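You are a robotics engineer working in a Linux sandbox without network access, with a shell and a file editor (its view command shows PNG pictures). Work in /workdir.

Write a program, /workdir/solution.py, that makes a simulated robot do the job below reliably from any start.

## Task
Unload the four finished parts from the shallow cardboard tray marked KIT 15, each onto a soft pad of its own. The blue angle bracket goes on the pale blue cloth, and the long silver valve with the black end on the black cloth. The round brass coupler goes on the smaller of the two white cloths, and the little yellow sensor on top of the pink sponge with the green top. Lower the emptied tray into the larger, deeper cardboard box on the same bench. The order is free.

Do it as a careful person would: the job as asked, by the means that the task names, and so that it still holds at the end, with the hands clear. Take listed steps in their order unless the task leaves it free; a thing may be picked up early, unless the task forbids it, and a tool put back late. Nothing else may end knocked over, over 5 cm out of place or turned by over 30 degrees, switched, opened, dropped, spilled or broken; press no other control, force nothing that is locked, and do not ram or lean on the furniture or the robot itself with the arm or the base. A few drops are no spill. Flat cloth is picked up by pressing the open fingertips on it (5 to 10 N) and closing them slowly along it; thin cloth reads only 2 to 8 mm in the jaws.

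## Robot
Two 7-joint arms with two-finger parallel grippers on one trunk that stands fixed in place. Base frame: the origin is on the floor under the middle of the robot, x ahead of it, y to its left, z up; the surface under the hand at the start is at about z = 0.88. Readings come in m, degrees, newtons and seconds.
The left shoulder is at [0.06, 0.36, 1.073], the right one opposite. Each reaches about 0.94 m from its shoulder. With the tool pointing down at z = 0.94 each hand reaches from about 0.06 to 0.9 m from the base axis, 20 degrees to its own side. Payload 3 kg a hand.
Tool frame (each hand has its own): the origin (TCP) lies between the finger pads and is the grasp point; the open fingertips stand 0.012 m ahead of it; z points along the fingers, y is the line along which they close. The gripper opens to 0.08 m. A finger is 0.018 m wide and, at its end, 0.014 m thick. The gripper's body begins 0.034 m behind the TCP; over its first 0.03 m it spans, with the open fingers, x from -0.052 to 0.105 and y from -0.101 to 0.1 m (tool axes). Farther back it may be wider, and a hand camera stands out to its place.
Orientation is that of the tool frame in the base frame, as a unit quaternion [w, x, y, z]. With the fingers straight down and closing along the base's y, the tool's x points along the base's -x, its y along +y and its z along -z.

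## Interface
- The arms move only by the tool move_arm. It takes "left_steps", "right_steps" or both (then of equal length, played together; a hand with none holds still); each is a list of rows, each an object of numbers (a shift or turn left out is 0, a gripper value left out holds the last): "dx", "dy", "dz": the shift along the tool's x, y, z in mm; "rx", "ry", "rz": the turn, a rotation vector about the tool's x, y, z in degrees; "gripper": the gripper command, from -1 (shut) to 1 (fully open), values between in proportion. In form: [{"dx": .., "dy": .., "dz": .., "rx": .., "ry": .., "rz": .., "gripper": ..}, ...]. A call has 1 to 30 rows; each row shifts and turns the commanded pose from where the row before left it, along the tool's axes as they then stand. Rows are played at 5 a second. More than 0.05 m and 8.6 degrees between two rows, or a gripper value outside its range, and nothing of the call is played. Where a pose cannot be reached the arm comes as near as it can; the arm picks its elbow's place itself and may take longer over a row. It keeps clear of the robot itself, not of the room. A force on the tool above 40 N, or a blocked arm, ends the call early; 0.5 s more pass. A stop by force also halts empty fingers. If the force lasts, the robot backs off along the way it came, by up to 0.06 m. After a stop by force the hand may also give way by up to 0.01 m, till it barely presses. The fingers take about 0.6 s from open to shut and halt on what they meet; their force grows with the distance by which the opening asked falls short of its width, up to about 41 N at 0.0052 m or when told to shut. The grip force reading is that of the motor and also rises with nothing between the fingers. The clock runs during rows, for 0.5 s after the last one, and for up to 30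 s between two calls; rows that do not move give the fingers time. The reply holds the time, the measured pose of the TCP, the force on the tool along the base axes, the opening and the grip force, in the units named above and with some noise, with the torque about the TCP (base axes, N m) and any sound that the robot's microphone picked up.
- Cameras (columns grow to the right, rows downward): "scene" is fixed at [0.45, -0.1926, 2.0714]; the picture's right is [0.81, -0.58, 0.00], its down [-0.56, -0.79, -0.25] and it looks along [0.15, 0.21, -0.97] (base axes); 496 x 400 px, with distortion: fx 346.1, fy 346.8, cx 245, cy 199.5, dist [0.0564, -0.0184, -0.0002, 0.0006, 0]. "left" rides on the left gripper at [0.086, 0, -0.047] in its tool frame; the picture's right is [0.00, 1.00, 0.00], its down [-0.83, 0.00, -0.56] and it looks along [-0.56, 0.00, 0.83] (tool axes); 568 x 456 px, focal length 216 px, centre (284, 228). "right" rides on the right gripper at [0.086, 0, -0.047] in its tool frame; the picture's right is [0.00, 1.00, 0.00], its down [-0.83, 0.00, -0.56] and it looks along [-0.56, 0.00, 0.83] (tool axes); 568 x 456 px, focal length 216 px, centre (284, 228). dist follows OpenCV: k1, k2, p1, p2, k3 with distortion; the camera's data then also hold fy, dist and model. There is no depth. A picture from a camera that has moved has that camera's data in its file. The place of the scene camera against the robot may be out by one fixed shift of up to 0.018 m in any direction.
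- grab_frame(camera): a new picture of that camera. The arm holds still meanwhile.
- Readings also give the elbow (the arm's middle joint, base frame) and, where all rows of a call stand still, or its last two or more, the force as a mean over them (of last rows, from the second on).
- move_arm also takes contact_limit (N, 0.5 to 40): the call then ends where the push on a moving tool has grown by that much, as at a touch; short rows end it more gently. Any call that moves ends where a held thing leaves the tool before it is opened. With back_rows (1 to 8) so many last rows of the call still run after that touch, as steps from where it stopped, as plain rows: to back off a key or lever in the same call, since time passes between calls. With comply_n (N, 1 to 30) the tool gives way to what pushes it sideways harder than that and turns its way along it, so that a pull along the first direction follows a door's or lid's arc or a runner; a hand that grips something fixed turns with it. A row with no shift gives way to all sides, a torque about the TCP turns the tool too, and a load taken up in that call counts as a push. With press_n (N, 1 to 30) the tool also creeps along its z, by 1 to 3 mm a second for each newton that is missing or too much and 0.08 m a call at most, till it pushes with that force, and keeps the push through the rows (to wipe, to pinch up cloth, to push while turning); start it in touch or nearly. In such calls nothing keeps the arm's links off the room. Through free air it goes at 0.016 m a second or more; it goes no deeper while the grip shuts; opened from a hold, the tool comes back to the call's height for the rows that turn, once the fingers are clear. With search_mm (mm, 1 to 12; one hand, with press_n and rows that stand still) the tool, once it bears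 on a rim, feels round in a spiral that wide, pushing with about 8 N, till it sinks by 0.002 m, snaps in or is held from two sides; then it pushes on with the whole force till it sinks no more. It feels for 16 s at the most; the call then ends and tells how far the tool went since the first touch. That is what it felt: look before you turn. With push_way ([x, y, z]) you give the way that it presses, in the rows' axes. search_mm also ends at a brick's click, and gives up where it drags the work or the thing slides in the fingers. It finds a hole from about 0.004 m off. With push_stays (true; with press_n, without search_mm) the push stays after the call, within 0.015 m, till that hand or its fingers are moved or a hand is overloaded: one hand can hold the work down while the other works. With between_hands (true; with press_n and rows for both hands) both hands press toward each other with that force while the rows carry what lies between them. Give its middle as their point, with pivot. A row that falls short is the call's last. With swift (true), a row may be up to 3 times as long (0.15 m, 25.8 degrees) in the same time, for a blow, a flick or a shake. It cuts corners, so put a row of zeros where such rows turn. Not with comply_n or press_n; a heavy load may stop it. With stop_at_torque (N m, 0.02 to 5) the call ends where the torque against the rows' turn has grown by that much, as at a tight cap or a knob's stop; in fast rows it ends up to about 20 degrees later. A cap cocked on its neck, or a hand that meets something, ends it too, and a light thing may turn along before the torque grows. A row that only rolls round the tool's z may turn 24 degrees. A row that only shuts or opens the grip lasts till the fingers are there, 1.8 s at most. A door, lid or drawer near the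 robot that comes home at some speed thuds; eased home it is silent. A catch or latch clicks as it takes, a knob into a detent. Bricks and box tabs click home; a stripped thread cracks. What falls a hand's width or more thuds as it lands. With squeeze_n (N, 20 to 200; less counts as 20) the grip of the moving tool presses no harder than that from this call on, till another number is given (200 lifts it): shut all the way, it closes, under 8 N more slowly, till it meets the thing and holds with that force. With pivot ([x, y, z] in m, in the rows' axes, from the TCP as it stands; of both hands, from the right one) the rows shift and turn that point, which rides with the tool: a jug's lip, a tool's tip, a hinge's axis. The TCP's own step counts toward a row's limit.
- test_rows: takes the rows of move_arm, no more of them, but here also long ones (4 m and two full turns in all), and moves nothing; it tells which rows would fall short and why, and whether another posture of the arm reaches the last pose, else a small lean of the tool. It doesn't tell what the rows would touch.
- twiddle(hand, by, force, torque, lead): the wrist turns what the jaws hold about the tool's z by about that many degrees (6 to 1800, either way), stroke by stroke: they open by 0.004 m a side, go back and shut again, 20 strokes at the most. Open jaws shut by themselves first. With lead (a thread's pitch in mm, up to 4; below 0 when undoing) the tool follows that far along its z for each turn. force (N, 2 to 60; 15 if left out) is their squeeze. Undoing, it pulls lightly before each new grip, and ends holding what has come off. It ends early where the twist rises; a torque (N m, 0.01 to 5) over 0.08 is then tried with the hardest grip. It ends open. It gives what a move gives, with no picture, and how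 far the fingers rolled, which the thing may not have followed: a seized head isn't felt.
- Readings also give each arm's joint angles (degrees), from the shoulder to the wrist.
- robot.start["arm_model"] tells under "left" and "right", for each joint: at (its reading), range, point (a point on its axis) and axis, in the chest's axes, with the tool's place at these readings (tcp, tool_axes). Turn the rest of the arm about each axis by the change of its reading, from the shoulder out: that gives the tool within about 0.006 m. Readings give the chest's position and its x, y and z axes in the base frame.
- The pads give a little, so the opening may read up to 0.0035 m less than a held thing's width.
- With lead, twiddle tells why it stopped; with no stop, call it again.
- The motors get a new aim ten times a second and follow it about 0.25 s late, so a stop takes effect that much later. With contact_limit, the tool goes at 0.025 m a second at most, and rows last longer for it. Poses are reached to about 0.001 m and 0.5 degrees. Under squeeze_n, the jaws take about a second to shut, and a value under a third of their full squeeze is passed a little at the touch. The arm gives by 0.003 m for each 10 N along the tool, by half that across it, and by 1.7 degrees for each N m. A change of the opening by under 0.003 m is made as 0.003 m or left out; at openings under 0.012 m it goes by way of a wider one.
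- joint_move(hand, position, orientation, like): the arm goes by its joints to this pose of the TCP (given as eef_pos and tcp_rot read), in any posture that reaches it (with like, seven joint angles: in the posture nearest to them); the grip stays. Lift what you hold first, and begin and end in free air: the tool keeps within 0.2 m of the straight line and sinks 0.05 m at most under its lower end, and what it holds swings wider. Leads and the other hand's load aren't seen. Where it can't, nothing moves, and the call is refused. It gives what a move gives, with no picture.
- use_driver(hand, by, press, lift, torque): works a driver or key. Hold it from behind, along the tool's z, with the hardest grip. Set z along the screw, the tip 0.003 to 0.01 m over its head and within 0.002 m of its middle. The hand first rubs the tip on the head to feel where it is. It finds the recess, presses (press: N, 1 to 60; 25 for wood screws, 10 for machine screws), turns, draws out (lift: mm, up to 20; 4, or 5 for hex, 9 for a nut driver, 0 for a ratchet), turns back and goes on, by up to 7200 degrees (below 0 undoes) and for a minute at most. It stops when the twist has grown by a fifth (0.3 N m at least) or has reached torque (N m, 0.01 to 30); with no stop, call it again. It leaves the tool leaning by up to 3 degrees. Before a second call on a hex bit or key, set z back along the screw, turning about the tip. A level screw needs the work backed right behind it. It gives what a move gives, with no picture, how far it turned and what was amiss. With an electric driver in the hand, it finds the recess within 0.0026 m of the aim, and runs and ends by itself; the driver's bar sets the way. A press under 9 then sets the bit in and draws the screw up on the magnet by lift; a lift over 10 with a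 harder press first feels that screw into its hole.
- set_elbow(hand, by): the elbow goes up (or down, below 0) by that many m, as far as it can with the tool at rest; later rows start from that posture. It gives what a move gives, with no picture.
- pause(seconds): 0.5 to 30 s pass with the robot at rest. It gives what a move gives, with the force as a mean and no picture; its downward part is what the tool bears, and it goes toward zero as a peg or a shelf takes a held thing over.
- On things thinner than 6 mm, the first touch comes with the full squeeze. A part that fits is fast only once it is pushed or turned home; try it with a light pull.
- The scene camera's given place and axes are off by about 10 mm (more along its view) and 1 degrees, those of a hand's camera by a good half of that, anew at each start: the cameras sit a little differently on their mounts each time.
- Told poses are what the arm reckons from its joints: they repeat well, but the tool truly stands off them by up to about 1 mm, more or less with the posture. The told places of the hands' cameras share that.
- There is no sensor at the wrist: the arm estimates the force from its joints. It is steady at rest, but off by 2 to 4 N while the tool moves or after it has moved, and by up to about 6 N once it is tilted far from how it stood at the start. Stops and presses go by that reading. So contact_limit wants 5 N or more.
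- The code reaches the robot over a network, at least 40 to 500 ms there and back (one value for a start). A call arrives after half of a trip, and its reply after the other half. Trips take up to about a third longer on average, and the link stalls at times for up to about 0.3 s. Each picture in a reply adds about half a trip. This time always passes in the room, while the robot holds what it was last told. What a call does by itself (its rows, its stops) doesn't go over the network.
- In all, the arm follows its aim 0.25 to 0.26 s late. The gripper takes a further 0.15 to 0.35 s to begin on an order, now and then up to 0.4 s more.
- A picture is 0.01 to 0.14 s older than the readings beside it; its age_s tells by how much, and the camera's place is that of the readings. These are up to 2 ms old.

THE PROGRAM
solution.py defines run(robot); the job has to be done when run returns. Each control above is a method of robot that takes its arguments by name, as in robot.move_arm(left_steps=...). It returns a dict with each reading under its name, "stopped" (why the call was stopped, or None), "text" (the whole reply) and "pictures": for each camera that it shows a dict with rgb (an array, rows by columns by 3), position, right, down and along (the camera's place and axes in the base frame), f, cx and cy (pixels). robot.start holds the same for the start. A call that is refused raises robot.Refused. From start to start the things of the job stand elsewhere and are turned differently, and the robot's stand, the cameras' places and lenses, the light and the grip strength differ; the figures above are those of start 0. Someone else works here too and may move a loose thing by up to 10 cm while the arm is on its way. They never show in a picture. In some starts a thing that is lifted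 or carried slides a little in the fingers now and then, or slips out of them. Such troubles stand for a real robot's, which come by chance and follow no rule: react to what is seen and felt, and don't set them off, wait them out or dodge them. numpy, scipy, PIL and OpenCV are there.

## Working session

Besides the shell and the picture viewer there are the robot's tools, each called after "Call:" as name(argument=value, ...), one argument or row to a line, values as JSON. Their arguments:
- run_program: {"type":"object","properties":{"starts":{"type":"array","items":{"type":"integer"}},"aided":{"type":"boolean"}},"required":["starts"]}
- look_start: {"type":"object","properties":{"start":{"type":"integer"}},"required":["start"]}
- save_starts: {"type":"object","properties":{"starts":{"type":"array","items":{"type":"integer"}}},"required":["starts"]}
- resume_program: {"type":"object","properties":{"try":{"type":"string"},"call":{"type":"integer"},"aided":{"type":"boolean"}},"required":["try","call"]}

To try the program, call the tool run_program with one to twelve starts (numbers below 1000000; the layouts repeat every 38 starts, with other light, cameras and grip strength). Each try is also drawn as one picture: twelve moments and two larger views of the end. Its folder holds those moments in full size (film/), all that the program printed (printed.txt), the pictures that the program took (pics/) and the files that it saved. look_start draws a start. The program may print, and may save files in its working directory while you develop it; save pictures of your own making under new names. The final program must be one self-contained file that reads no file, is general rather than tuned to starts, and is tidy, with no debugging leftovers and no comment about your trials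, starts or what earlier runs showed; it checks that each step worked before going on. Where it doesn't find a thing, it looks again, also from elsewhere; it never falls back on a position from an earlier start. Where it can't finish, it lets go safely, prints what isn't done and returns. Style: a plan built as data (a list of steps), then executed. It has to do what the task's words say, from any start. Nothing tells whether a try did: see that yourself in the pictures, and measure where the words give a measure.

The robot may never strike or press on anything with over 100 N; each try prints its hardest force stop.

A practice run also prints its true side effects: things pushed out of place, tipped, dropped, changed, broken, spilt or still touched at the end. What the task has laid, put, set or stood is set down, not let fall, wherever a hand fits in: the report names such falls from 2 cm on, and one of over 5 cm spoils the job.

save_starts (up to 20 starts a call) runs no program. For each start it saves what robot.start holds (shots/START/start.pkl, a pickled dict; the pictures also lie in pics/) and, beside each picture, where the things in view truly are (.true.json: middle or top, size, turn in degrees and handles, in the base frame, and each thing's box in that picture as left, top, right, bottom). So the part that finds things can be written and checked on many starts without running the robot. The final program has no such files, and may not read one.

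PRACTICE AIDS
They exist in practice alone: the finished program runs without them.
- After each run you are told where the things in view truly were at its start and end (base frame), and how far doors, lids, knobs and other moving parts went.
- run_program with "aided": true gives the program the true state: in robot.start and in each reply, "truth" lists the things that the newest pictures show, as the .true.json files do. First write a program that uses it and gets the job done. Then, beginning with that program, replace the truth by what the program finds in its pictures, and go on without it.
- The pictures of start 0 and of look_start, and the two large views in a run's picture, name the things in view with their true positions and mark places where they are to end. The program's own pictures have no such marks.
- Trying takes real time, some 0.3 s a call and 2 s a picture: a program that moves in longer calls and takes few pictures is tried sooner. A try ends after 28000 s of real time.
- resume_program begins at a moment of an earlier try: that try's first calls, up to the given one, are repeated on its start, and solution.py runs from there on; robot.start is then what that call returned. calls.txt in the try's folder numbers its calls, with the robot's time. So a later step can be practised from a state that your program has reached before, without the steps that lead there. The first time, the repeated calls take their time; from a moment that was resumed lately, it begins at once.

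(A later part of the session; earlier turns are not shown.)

```bash
cd /workdir && sed -n 1,520p solution.py
```

```text
"""Unload the kit tray onto the soft pads, then lower the tray into the shipping box.

The hand cameras are calibrated on the fingertips, and every thing is located by fitting its shape to
the pictures. Grips, set-downs and routes are chosen with a model of the arms and of what was seen.
Lengths are in metres, angles in radians unless named otherwise, poses are 4 x 4 matrices.
"""
from collections import Counter, namedtuple
from contextlib import contextmanager
from itertools import product

import cv2
import numpy as np
from scipy.optimize import least_squares
from scipy.sparse.csgraph import dijkstra
from scipy.spatial.distance import cdist
from scipy.spatial.transform import Rotation

# ---------------------------------------------------------------------------------------- geometry

X, Y, Z = np.eye(3)
RANDOM = np.random.default_rng(0)


def turn(axis, angle):
    """Rotation matrices about one axis, for an angle or an array of angles."""
    x, y, z = axis
    cross = np.array([[0, -z, y], [z, 0, -x], [-y, x, 0]], float)
    angle = np.asarray(angle, float)[..., None, None]
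    return np.eye(3) + np.sin(angle) * cross + (1 - np.cos(angle)) * (cross @ cross)


def frame(rotation=np.eye(3), position=(0, 0, 0)):
    rotation, position = np.asarray(rotation, float), np.asarray(position, float)
    pose = np.zeros(np.broadcast_shapes(rotation.shape[:-2], position.shape[:-1]) + (4, 4))
    pose[..., :3, :3], pose[..., :3, 3], pose[..., 3, 3] = rotation, position, 1
    return pose


def twist(values):
    """The pose given by a shift and a rotation vector."""
    return frame(Rotation.from_rotvec(values[3:]).as_matrix(), values[:3])


def apply(pose, points):
    return points @ np.swapaxes(pose[..., :3, :3], -1, -2) + pose[..., None, :3, 3]


def moved(pose, shift):
    return frame(position=shift) @ pose


def raised(pose, height):
    return moved(pose, (0, 0, height))


def unit(vectors):
    return vectors / np.maximum(np.linalg.norm(vectors, axis=-1, keepdims=True), 1e-9)


def heading(pose):
    return np.arctan2(pose[1, 0], pose[0, 0])


def shortfall(value, wanted):
    """A cost that grows from 0 to 1 as the value falls from what is wanted to nothing."""
    return (np.maximum(wanted - value, 0) / wanted) ** 2


def gap(pose, other):
    """How far two poses lie apart, as a distance and an angle."""
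    between = np.linalg.inv(pose) @ other
    return np.linalg.norm(between[:3, 3]), Rotation.from_matrix(between[:3, :3]).magnitude()


# ------------------------------------------------------------------------------------------ shapes

class Solid:
    """A box, or a round prism standing in that box, of one material. Extents are given in mm."""

    def __init__(self, material, x, y, z, sides=4):
        self.material = material
        low, high = np.array([x, y, z], float).T / 1000
        self.centre, self.half = (low + high) / 2, (high - low) / 2
        angles = (np.arange(sides) + 0.5) * 2 * np.pi / sides
        ring = np.c_[np.cos(angles), np.sin(angles), 0 * angles] * (np.sqrt(2) if sides == 4 else 1)
        self.corners = self.centre + np.r_[ring - Z, ring + Z] * self.half

    def edges(self):
        """Points along the edges: place, direction, and the normals of the two faces that meet there."""
        foot, top = np.split(self.corners, 2)
        walls = unit(np.cross(np.roll(foot, -1, 0) - foot, Z))
        lines = []
        for i in range(len(foot)):
            after = (i + 1) % len(foot)
            lines += [(foot[i], foot[after], walls[i], -Z), (top[i], top[after], walls[i], Z),
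                      (foot[i], top[i], walls[i], walls[i - 1])]
        spacing = max(0.004, self.half.max() / 8)
        rows = []
        for start, end, one, other in lines:
            count = int(np.linalg.norm(end - start) / spacing + 0.5)
            rows += [(start + (end - start) * (k + 1) / (count + 1), unit(end - start), one, other)
                     for k in range(count)]
        return np.array(rows)


class Shape:
    """What a thing looks like (solids), what it blocks (blocks) and the ways it can lie (rests)."""

    def __init__(self, solids, blocks=None, rests=(np.eye(3),), period=360):
        self.solids, self.blocks, self.rests, self.period = solids, blocks or solids, rests, period
        self.edges = [solid.edges() for solid in solids]
        self.corners = np.concatenate([solid.corners for solid in solids])
        self.edge_points = np.concatenate([self.corners] + [edges[::2, 0] for edges in self.edges])
        self.low, self.high = self.corners.min(0), self.corners.max(0)
        self.middle = (self.low + self.high) / 2
        self.radius = np.linalg.norm(self.high - self.low) / 2

    def lying(self, rotation, x, y, floor):
        """The pose, with this rotation, that has the middle over (x, y) and rests on the floor."""
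        middle, lowest = rotation @ self.middle, (rotation[..., 2, :] @ self.corners.T).min(-1)
        return frame(rotation, np.stack([x - middle[..., 0], y - middle[..., 1], floor - lowest], -1))


def slab(material, length, width, height, period=180):
    return Shape([Solid(material, (-length / 2, length / 2), (-width / 2, width / 2), (0, height))], period=period)


def carton(length, width, height, wall=4):
    x, y = length / 2, width / 2
    sheets = [((-x, x), (-y, y), (0, wall)),
              ((-x, x), (-y, wall - y), (0, height)), ((-x, x), (y - wall, y), (0, height)),
              ((-x, wall - x), (-y, y), (0, height)), ((x - wall, x), (-y, y), (0, height))]
    return Shape([Solid('card', (-x, x), (-y, y), (0, height))], [Solid('card', *s) for s in sheets], period=180)


UPRIGHT, ON_SIDE, ON_OTHER_SIDE, ON_BACK = (turn(X, a * np.pi / 2) for a in (0, 1, -1, 2))
ON_END, ON_OTHER_END = turn(Y, -np.pi / 2), turn(Y, np.pi / 2)

SHAPES = {
    'bracket': Shape([Solid('blue', (-30, 30), (-25, 25), (0, 5)), Solid('blue', (-30, 30), (20, 25), (0, 45))],
                     rests=(UPRIGHT, ON_OTHER_SIDE, ON_END, ON_OTHER_END, turn(X, np.radians(138)))),
    'valve': Shape([Solid('silver', (-52, 18), (-14, 14), (0, 29)), Solid('black', (18, 52), (-15, 15), (0, 38)),
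                    Solid('amber', (26, 46), (-10, 10), (38, 52))]
                   + [Solid('amber', (x - 5.5, x + 5.5), (-5.5, 5.5), (29, 33), 6) for x in (-38, -17, 4)],
                   [Solid('silver', (-52, 18), (-15, 15), (0, 33)), Solid('black', (18, 52), (-15, 15), (0, 40)),
                    Solid('plug', (25, 46), (-11, 11), (40, 53))],
                   rests=(UPRIGHT, ON_SIDE, ON_OTHER_SIDE)),
    'coupler': Shape([Solid('brass', (-12.5, 12.5), (-12.5, 12.5), (0, 19), 10),
                      Solid('silver', (-13.5, 13.5), (-13.5, 13.5), (19, 41), 10),
                      Solid('steel', (-14, 14), (-14, 14), (41, 42), 10),
                      Solid('amber', (-6.8, 6.8), (-6.8, 6.8), (41.7, 42), 18)],
                     [Solid('body', (-12, 12), (-12, 12), (0, 42))], rests=(UPRIGHT, ON_SIDE, ON_BACK)),
    'sensor': Shape([Solid('yellow', (-27, 13), (-13, 13), (0, 22)), Solid('silver', (13, 27), (-5, 5), (6, 16))],
                    rests=(UPRIGHT, ON_SIDE, ON_OTHER_SIDE, ON_BACK, ON_END, ON_OTHER_END)),
    'tray': carton(240, 180, 45),
    'box': carton(300, 240, 90),
    'blue cloth': slab('pale', 220, 220, 1, 90),
    'black cloth': slab('black', 220, 220, 1, 90),
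    'large white cloth': slab('white', 220, 220, 1, 90),
    'small white cloth': slab('rag', 157, 157, 2, 90),
    'sponge': Shape([Solid('green', (-45, 45), (-30, 30), (24, 32)), Solid('pink', (-44, 44), (-29, 29), (0, 25))],
                    period=180),
    # The ink mixer is bolted to the bench, so it also tells where the rail, the shelf and the press behind it are.
    'mixer': Shape([Solid('olive', (-130, 130), (-130, 130), (0, 100)),
                    Solid('olive', (118, 130), (-126, 126), (100, 255)),
                    Solid('olive', (130, 155), (-130, 130), (0, 4))],
                   [Solid('body', (-130, 130), (-131, 131), (0, 257)),
                    Solid('handle', (-170, -130), (-110, 110), (30, 220)),
                    Solid('flange', (130, 155), (-130, 130), (0, 8)),
                    Solid('tubs', (-330, -100), (-500, -180), (0, 125)),
                    Solid('rail', (320, 360), (-900, 1150), (0, 70)),
                    Solid('post', (322, 355), (1115, 1150), (70, 700)),
                    Solid('post', (322, 355), (-70, -35), (70, 700)),
                    Solid('shelf', (80, 330), (-900, 1150), (680, 1000)),
                    Solid('press', (620, 900), (-900, 0), (0, 520))]),
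}
BENCH, SHEET = 0.88, 0.004
LAMP = np.array([(-0.016, 0, 0.022)])
BETWEEN_ARMS = np.array([0.52, 0, BENCH])


# ------------------------------------------------------------------------------------------ vision

ANY = 9
# Each material as soft ranges (zero, full, full, zero) of its brightness against the bench's, of the
# strength and hue (degrees) of its log colour ratios, and of its cream tint.
MATERIALS = {
    'card': dict(strength=(0.1, 0.38, 0.8, 1.1), hue=(36, 48, 65, 72)),
    'blue': dict(strength=(0.15, 0.55, ANY, 10), hue=(195, 210, 255, 270)),
    'yellow': dict(strength=(0.45, 0.9, ANY, 10), hue=(58, 66, 86, 96)),
    'brass': dict(strength=(0.3, 0.8, ANY, 10), hue=(42, 52, 76, 86)),
    'amber': dict(strength=(0.08, 0.45, ANY, 10), hue=(38, 50, 80, 95)),
    'olive': dict(strength=(0.12, 0.6, ANY, 10), hue=(64, 71, 95, 110)),
    'green': dict(strength=(0.1, 0.45, ANY, 10), hue=(115, 132, 170, 190)),
    'pink': dict(strength=(0.1, 0.3, ANY, 10), hue=(300, 320, 370, 390)),
    'pale': dict(strength=(0.02, 0.11, 0.2, 0.35), hue=(180, 205, 255, 280), light=(0.6, 0.9, ANY, 10)),
    'silver': dict(strength=(-2, -1, 0.08, 0.42), light=(0.35, 0.75, ANY, 10)),
    'steel': dict(strength=(-2, -1, 0.12, 0.42), light=(0.15, 0.4, ANY, 10)),
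    'black': dict(strength=(-2, -1, 0.3, 0.9), light=(-2, -1, 0.3, 0.75)),
    'white': dict(strength=(-2, -1, 0.08, 0.14), cream=(-0.15, 0.7, ANY, 10)),
    'pad': dict(light=(-2, -1, 0.1, 0.9)),
}
MATERIALS['rag'] = MATERIALS['white']
# How closely an outline can be told, in metres; a rag is only roughly square.
GRAIN = dict.fromkeys(MATERIALS, 0.001) | {'rag': 0.0025}
NOMINAL_MOUNT = frame(np.array([[0, -0.8269, -0.5623], [1, 0, 0], [0, -0.5623, 0.8269]]), (0.086, 0, -0.047))
PAD_FACE = dict(x=0.0088, inner=0.0015, outer=0.0091, rear=-0.0065, tip=0.0093)

FEATURE_WEIGHTS = np.float32([1, 1.5, 1.5])
EDGE_SIDE = np.array([[1, 2, 3, 3, 3, 2, 0, 0, 0, 0, 0, 0, 0]], np.float32) / 14

Marks = namedtuple('Marks', 'points normals targets found quality')
Sighting = namedtuple('Sighting', 'pose match seen')


def colour_features(rgb):
    """Log brightness and the log ratios red : green and green : blue."""
    sharp, soft = (np.log(cv2.GaussianBlur(rgb.astype(np.float32), (0, 0), blur) + 4) for blur in (0.6, 1.1))
    return np.dstack([sharp.max(2), soft[..., 0] - soft[..., 1], soft[..., 1] - soft[..., 2]])


def edge_directions(features):
    """The direction of the change at each pixel, as a vector of twice its angle that fades in mere grain."""
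    dx, dy = (cv2.Sobel(features, -1, *order, scale=1 / 8) * FEATURE_WEIGHTS for order in ((1, 0), (0, 1)))
    tensor = np.dstack([term.sum(2) for term in (dx * dx - dy * dy, 2 * dx * dy, dx * dx + dy * dy)])
    tensor = cv2.GaussianBlur(tensor, (0, 0), 0.9)
    return tensor[..., :2] / (tensor[..., 2:] + 0.012 ** 2)


def sample(image, pixels):
    flat = pixels.reshape(-1, pixels.shape[-2], 2).astype(np.float32)
    return cv2.remap(image, flat, None, cv2.INTER_LINEAR).reshape(pixels.shape[:-1] + image.shape[2:])


class Camera:
    """What is learnt about one hand camera: how it sits on its mount, and what grey looks like to it."""

    def __init__(self):
        self.offset = np.zeros(6)
        self.grey = np.zeros(3, np.float32)

    def balance(self, views):
        pixels = np.concatenate([view.features[:280:4, ::4].reshape(-1, 3) for view in views])
        pixels = pixels[pixels[:, 0] > np.percentile(pixels[:, 0], 35)]
        for width in (0.25, 0.15, 0.08):
            self.grey = np.median(pixels[np.hypot(*(pixels - self.grey)[:, 1:].T) < width], 0)


class View:
    """One picture of a hand camera."""

    def __init__(self, picture, camera, opening):
        self.camera, self.opening = camera, opening
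        self.told = frame(np.array([picture[k] for k in ('right', 'down', 'along')]).T, picture['position'])
        self.focal, self.centre = picture['f'], np.array([picture['cx'], picture['cy']])
        self.features = colour_features(picture['rgb'])
        self.directions = edge_directions(self.features)
        self.maps, self.mask = {}, None

    def pose(self, offset=None):
        return self.told @ twist(self.camera.offset if offset is None else offset)

    def tool(self):
        return self.told @ np.linalg.inv(NOMINAL_MOUNT)

    def project(self, points, offset=None):
        """Pixels of base-frame points; those behind the camera land far outside the picture."""
        pose = self.pose(offset)
        local = (points - pose[:3, 3]) @ pose[:3, :3]
        return local[..., :2] / np.maximum(local[..., 2:], 1e-4) * self.focal + self.centre

    def likeness(self, material):
        """How much each pixel looks like the material, from 0 to 1."""
        if material not in self.maps:
            light, red, yellow = np.moveaxis(self.features - self.camera.grey, 2, 0)
            values = dict(light=np.exp(light), strength=np.hypot(red, yellow), cream=light + 4 * (yellow - red),
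                          hue=(np.degrees(np.arctan2(yellow, red)) - 30) % 360 + 30)
            grades = [np.interp(values[k], span, (0, 1, 1, 0)) for k, span in MATERIALS[material].items()]
            self.maps[material] = np.prod(grades, 0).astype(np.float32)
        return self.maps[material]

    def unobstructed(self):
        """1 where the picture shows the room, 0 where it shows the hand."""
        if self.mask is None:
            self.mask = np.ones(self.features.shape[:2], np.float32)
            for solid in hand_outline(self.opening):
                pixels = self.project(apply(self.tool(), solid.corners)).clip(-3000, 3000)
                cv2.fillConvexPoly(self.mask, cv2.convexHull(pixels.astype(np.int32)), 0)
            self.mask = cv2.erode(self.mask, np.ones((7, 7)), borderValue=0)
        return self.mask

    def blank_out(self, shape, pose):
        """Count a thing that the hand holds as part of the hand."""
        camera, (height, width) = self.pose(), self.unobstructed().shape
        columns, rows = np.meshgrid(np.arange(1.5, width, 4), np.arange(1.5, height, 4))
        rays = np.c_[(np.c_[columns.ravel(), rows.ravel()] - self.centre) / self.focal, np.ones(rows.size)]
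        free = np.min([crossings(camera[:3, 3], apply(camera, rays), pose, block) for block in shape.blocks], 0) > 1
        self.mask *= cv2.resize(cv2.erode(np.float32(free).reshape(rows.shape), np.ones((5, 5))), (width, height))

    def trace(self, material, points, directions, outward, reach):
        """Search across a model's outline for where the material ends or, failing that, where its shade changes.

        Distances in the picture are counted in pixels, or in the material's grain where that is larger."""
        pixels = self.project(points)
        along = unit(self.project(points + 0.001 * directions) - pixels)
        normals = along[:, ::-1] * (1, -1)
        normals *= np.sign(((self.project(points + 0.001 * outward) - pixels) * normals).sum(1))[:, None]
        distances = np.linalg.norm(points - self.told[:3, 3], axis=1, keepdims=True)
        zoom = np.maximum(1, GRAIN[material] * self.focal / distances)
        steps = np.arange(-reach - 3, reach + 3.1, 0.5)
        lines = pixels[:, None] + steps[:, None] * (zoom * normals)[:, None]
        beside = [lines + k * (zoom * along)[:, None] for k in (-1.5, 0, 1.5)]
        profile = np.dstack([np.mean([sample(image, line) for line in beside], 0)
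                             for image in (self.likeness(material), self.features)])
        inside, outside = (cv2.filter2D(profile, -1, kernel)[:, 6:-6] for kernel in (EDGE_SIDE, EDGE_SIDE[:, ::-1]))
        change, steps = inside - outside, steps[6:-6]
        contrast = np.maximum(np.linalg.norm(change[..., 1:] * FEATURE_WEIGHTS, axis=2) - 0.04, 0)
        drops = np.maximum(change[..., 0], 0.7 * inside[..., 0] * contrast / (contrast + 0.2))
        best = (drops * (1 - 0.3 * np.abs(steps) / reach)).argmax(1)
        rows, inner = np.arange(len(best)), best.clip(1, len(steps) - 2)
        before, peak, after = (drops[rows, inner + k] for k in (-1, 0, 1))
        offsets = steps[inner] + 0.25 * ((after - before) / np.maximum(2 * peak - before - after, 1e-6)).clip(-2, 2)
        found = (peak > 0.17) & (best == inner)
        targets = pixels + (offsets * found)[:, None] * zoom * normals
        doubled = np.c_[normals[:, 0] ** 2 - normals[:, 1] ** 2, 2 * normals.prod(1)]
        parallel = (sample(self.directions, targets) * doubled).sum(1)
        filled = np.minimum(2 * inside[:, len(steps) // 2, 0], 1)
        quality = (found + parallel * filled) / 2 * np.exp(-(offsets * found / 3) ** 2)
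        return Marks(points, normals / zoom, targets, found, quality)


def hand_outline(opening):
    """The fingers and the body of a hand as its own camera sees them, in the tool frame."""
    half = opening * 500
    solids = [Solid('hand', (-20, 22), (-100, 100), (-42, -34))]
    for sign in (-1, 1):
        for inner, outer, z in ((-2, 15, (-10, 11)), (6, 21, (-20, -8)), (8, 27, (-34, -18))):
            solids.append(Solid('hand', (-11, 11), sorted((sign * (half + inner), sign * (half + outer))), z))
    return solids


def crossings(eye, points, pose, solid):
    """Where the sight lines enter a slightly shrunk solid, as a share of the way to the points (inf: nowhere)."""
    start = (eye - pose[:3, 3]) @ pose[:3, :3] - solid.centre
    way = (points - eye) @ pose[:3, :3] + 1e-12
    half = np.maximum(solid.half - 0.001, 0.0003)
    near, far = (-np.sign(way) * half - start) / way, (np.sign(way) * half - start) / way
    return np.where((near.max(1) < far.min(1)) & (far.min(1) > 0), near.max(1), np.inf)


def outline_marks(view, shape, pose, others, reach):
    """Trace the part of a thing's outline that this view can show. Also gives the size of the whole outline."""
    eye, marks, total = view.pose()[:3, 3], [], 0
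    for solid, edges in zip(shape.solids, shape.edges):
        points = apply(pose, edges[:, 0])
        directions, one, other = (edges[:, k] @ pose[:3, :3].T for k in (1, 2, 3))
        facing, sight = (((eye - points) * one).sum(1) > 0) != (((eye - points) * other).sum(1) > 0), unit(eye - points)
        keep = facing & (np.abs((sight * directions).sum(1)) < 0.9)
        total += keep.sum()
        keep &= sample(view.unobstructed(), view.project(points).clip(-9, 2000)) > 0.99
        if not keep.any():
            continue
        for place, block in [(pose, s) for s in shape.solids if s is not solid] + others:
            entry = crossings(eye, points, place, block)
            keep &= entry == np.inf if block.material == solid.material != 'card' else entry > 0.99
        if keep.any():
            marks.append(view.trace(solid.material, points[keep], directions[keep], (one + other)[keep], reach))
    return (Marks(*map(np.concatenate, zip(*marks))) if marks else None), total


def misfit(view, marks, move=np.eye(4), offset=None):
    """Distances in the picture between the moved outline and the edges that were found."""
    pixels = view.project(apply(move, marks.points[marks.found]), offset)
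    return ((pixels - marks.targets[marks.found]) * marks.normals[marks.found]).sum(1)


def shifted(shape, pose, values):
    """The move by a shift and a rotation vector about the middle of a thing."""
    middle = frame(position=apply(pose, shape.middle[None])[0])
    return middle @ twist(values) @ np.linalg.inv(middle)


ON_PLANE, IN_SPACE = np.eye(6)[[0, 1, 5]], np.eye(6)


def fit(views, shape, pose, others=(), reaches=(9, 5, 3), freedoms=ON_PLANE):
    """Move a thing from a first guess till its outline lies on the edges in the pictures."""
    scale = np.repeat([0.01, 0.01 / shape.radius], 3)
    for reach in reaches:
        traced = [(view, outline_marks(view, shape, pose, list(others), reach)[0]) for view in views]
        traced = [(view, marks) for view, marks in traced if marks is not None]
        if sum(marks.found.sum() for _, marks in traced) < 8:
            break

        def errors(values):
            move = shifted(shape, pose, values @ freedoms * scale)
            return np.concatenate([misfit(view, marks, move) for view, marks in traced] + [values])

        values = least_squares(errors, np.zeros(len(freedoms)), loss='cauchy', f_scale=reach / 3, max_nfev=8).x
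        pose = shifted(shape, pose, values @ freedoms * scale) @ pose
    return judge(views, shape, pose, others)


def judge(views, shape, pose, others=()):
    """The share of the outline in view that lies on edges, and how much of the outline the best view shows."""
    hits = shown = seen = 0
    for view in views:
        marks, total = outline_marks(view, shape, pose, list(others), 4)
        if marks is not None:
            hits += marks.quality.sum()
            shown += len(marks.found)
            seen = max(seen, len(marks.found) / total)
    return Sighting(pose, hits / (shown + 4), seen)


def guess_mixer(views):
    """The mixer's likeliest pose, square to the robot and to one side: where its walls part olive from the rest."""
    pairs = [((140, y, 4), (173, y, 0)) for y in (-90, -30, 30, 90)]
    for side, k in product((-1, 1), range(4)):
        pairs += [((60 * k - 90, 130 * side, 15), (60 * k - 90, 148 * side, 0)),
                  ((-112, 130 * side, 20 + 20 * k), (-148, 130 * side, 20 + 20 * k)),
                  ((112, 130 * side, 30 + 20 * k), (148, 130 * side, 30 + 20 * k)),
                  ((130, 112 * side, 120 + 35 * k), (130, 148 * side, 120 + 35 * k))]
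    x, y = np.mgrid[0.2:1.1:0.012, -1:1:0.012].reshape(2, -1)
    poses = frame(turn(Z, np.pi * (y > 0)), np.c_[x, y, np.full_like(x, BENCH)])
    score = 0
    for view in views:
        inner, outer = (view.project(apply(poses, points / 1000)).clip(-9, 2000) for points in np.swapaxes(pairs, 0, 1))
        shown = sample(view.unobstructed(), inner) * sample(view.unobstructed(), outer)
        score += (shown * (sample(view.likeness('olive'), inner) - sample(view.likeness('olive'), outer))).sum(1)
    return poses[score.argmax()], score.max()


def guesses(views, shape, rest, area, count, taken):
    """Likely poses of a thing in an area (x from, x to, y from, y to) and off the taken places, by its plan view."""
    cell = np.clip(shape.radius / 14, 0.0025, 0.01)
    rim = int(shape.radius * 1.2 / cell) + 4
    xs, ys = (np.arange(low - rim * cell, high + rim * cell, cell) for low, high in np.reshape(area, (2, 2)))
    base = shape.lying(rest, 0, 0, BENCH)
    layers = []
    for solid in shape.solids:
        corners = apply(base, solid.corners)
        height = 0.85 * corners[:, 2].max() + 0.15 * corners[:, 2].min()
        grid = np.stack(np.broadcast_arrays(xs[None], ys[:, None], height), -1)
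        total = weight = 0
        for view in views:
            pixels = view.project(grid).clip(-9, 2000)
            shown = sample(view.unobstructed(), pixels)
            total, weight = total + shown * (sample(view.likeness(solid.material), pixels) - 0.3), weight + shown
        layers.append((corners, total / np.maximum(weight, 1)))
    yaws = np.radians(np.arange(0, shape.period, 15))
    scores = np.zeros((len(yaws), len(ys), len(xs)), np.float32)
    for score, yaw in zip(scores, yaws):
        for corners, layer in layers:
            inside = np.zeros((2 * rim + 1,) * 2, np.float32)
            plan = (corners @ turn(Z, yaw).T)[:, :2] / cell + rim
            cv2.fillConvexPoly(inside, cv2.convexHull(np.round(plan).astype(np.int32)), 1)
            ring = cv2.dilate(inside, np.ones((7, 7))) - inside
            score += cv2.filter2D(layer, -1, inside / inside.sum() - 0.8 * ring / ring.sum())
    scores, xs, ys = scores[:, rim:-rim, rim:-rim], xs[rim:-rim], ys[rim:-rim]
    spots = np.stack(np.broadcast_arrays(xs[None], ys[:, None], BENCH), -1)
    for pose, other in taken:
        local = np.abs(apply(np.linalg.inv(pose), spots) - other.middle)[..., :2]
        scores[:, (local < (other.high - other.middle)[:2] + 0.6 * (shape.high - shape.middle)[:2].min()).all(-1)] = 0
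    poses = []
    for _ in range(count):
        k, row, column = np.unravel_index(scores.argmax(), scores.shape)
        if scores[k, row, column] < 0.12:
            break
        poses.append(shape.lying(turn(Z, yaws[k]) @ rest, xs[column], ys[row], BENCH))
        like = np.arange(k - 2, k + 3) % len(yaws)
        scores[like, max(row - 6, 0):row + 7, max(column - 6, 0):column + 7] = 0
    return poses


def edge_support(view, shape, poses, blur):
    """For many poses of a thing at once, how well its edges follow those in the picture that touch its materials."""
    own = cv2.dilate(np.max([view.likeness(solid.material) for solid in shape.solids], 0), np.ones((3, 3)))
    blur = np.clip(blur * view.focal / np.linalg.norm(poses[0, :3, 3] - view.told[:3, 3]), 1, 12)
    field = blur * cv2.GaussianBlur(view.directions * (own * view.unobstructed())[..., None], (0, 0), blur)
    edges = np.concatenate(shape.edges)
    edges = edges[::len(edges) // 40]
    pixels, ahead = (view.project(apply(poses, edges[:, 0] + step * edges[:, 1])) for step in (0, 0.001))
    x, y = np.moveaxis(unit(ahead - pixels), -1, 0)
    return (sample(field, pixels.clip(-9, 2000)) * np.stack([y * y - x * x, -2 * x * y], -1)).sum(-1).mean(-1)


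def colour_support(view, shape, poses):
    """For many poses of a thing at once, how well the picture shows the materials of its main solids."""
    grades = []
    for solid in shape.solids[:2]:
        points = 0.4 * solid.centre + 0.6 * solid.corners[::len(solid.corners) // 8]
        pixels = view.project(apply(poses, points))
        grades.append(sample(view.likeness(solid.material) * view.unobstructed(), pixels.clip(-9, 2000)).mean(-1))
    return np.mean(grades, 0)


def leaning_guess(views, shape, near, size=12000):
    """A likely pose of a thing that fell near a point and may lean on something, by a random search that narrows."""
    tilts = Rotation.from_rotvec(RANDOM.uniform(-0.9, 0.9, (size, 3)) * (1, 1, 0)).as_matrix()
    rotations = tilts @ turn(Z, RANDOM.uniform(0, 2 * np.pi, size)) @ RANDOM.choice(shape.rests, size)
    places = (near + RANDOM.uniform(-1, 1, (size, 3)) * (0.06 + shape.radius / 2)) * (1, 1, 0)
    places[::5, 2] = RANDOM.uniform(0, 0.09, size // 5)
    for spread in (0.2, 0.15, 0.11, 0.08, 0.05, 0.03):
        poses = shape.lying(rotations, *(places + BENCH * Z).T)
        scores = (sum(edge_support(view, shape, poses, 0.4 * spread * shape.radius) for view in views)
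                  * sum(colour_support(view, shape, poses) for view in views) ** 2)
        parents = np.repeat(np.argsort(-scores)[:200], 20)
        noise = RANDOM.normal(0, 0.6 * spread, (len(parents), 6))
        rotations = Rotation.from_rotvec(noise[:, 3:]).as_matrix() @ rotations[parents]
        places = places[parents] + noise[:, :3] * shape.radius * (0.6, 0.6, 0.2)
        places[:, 2] = places[:, 2].clip(0, None)
    return poses[scores.argmax()]


def lamp_contrast(view, pose):
    """How clearly the view shows a pale spot, and no print, on the face where the sensor, lying so, has its lamp."""
    spots = LAMP + np.mgrid[-5:6, -5:6, :1].reshape(3, -1).T / 1000
    ring = 0.005 * np.r_[[np.zeros(3)], turn(Z, np.radians(range(0, 360, 45))) @ X]
    around, beside = (sample(view.features, view.project(apply(pose, points)).clip(-9, 2000))
```

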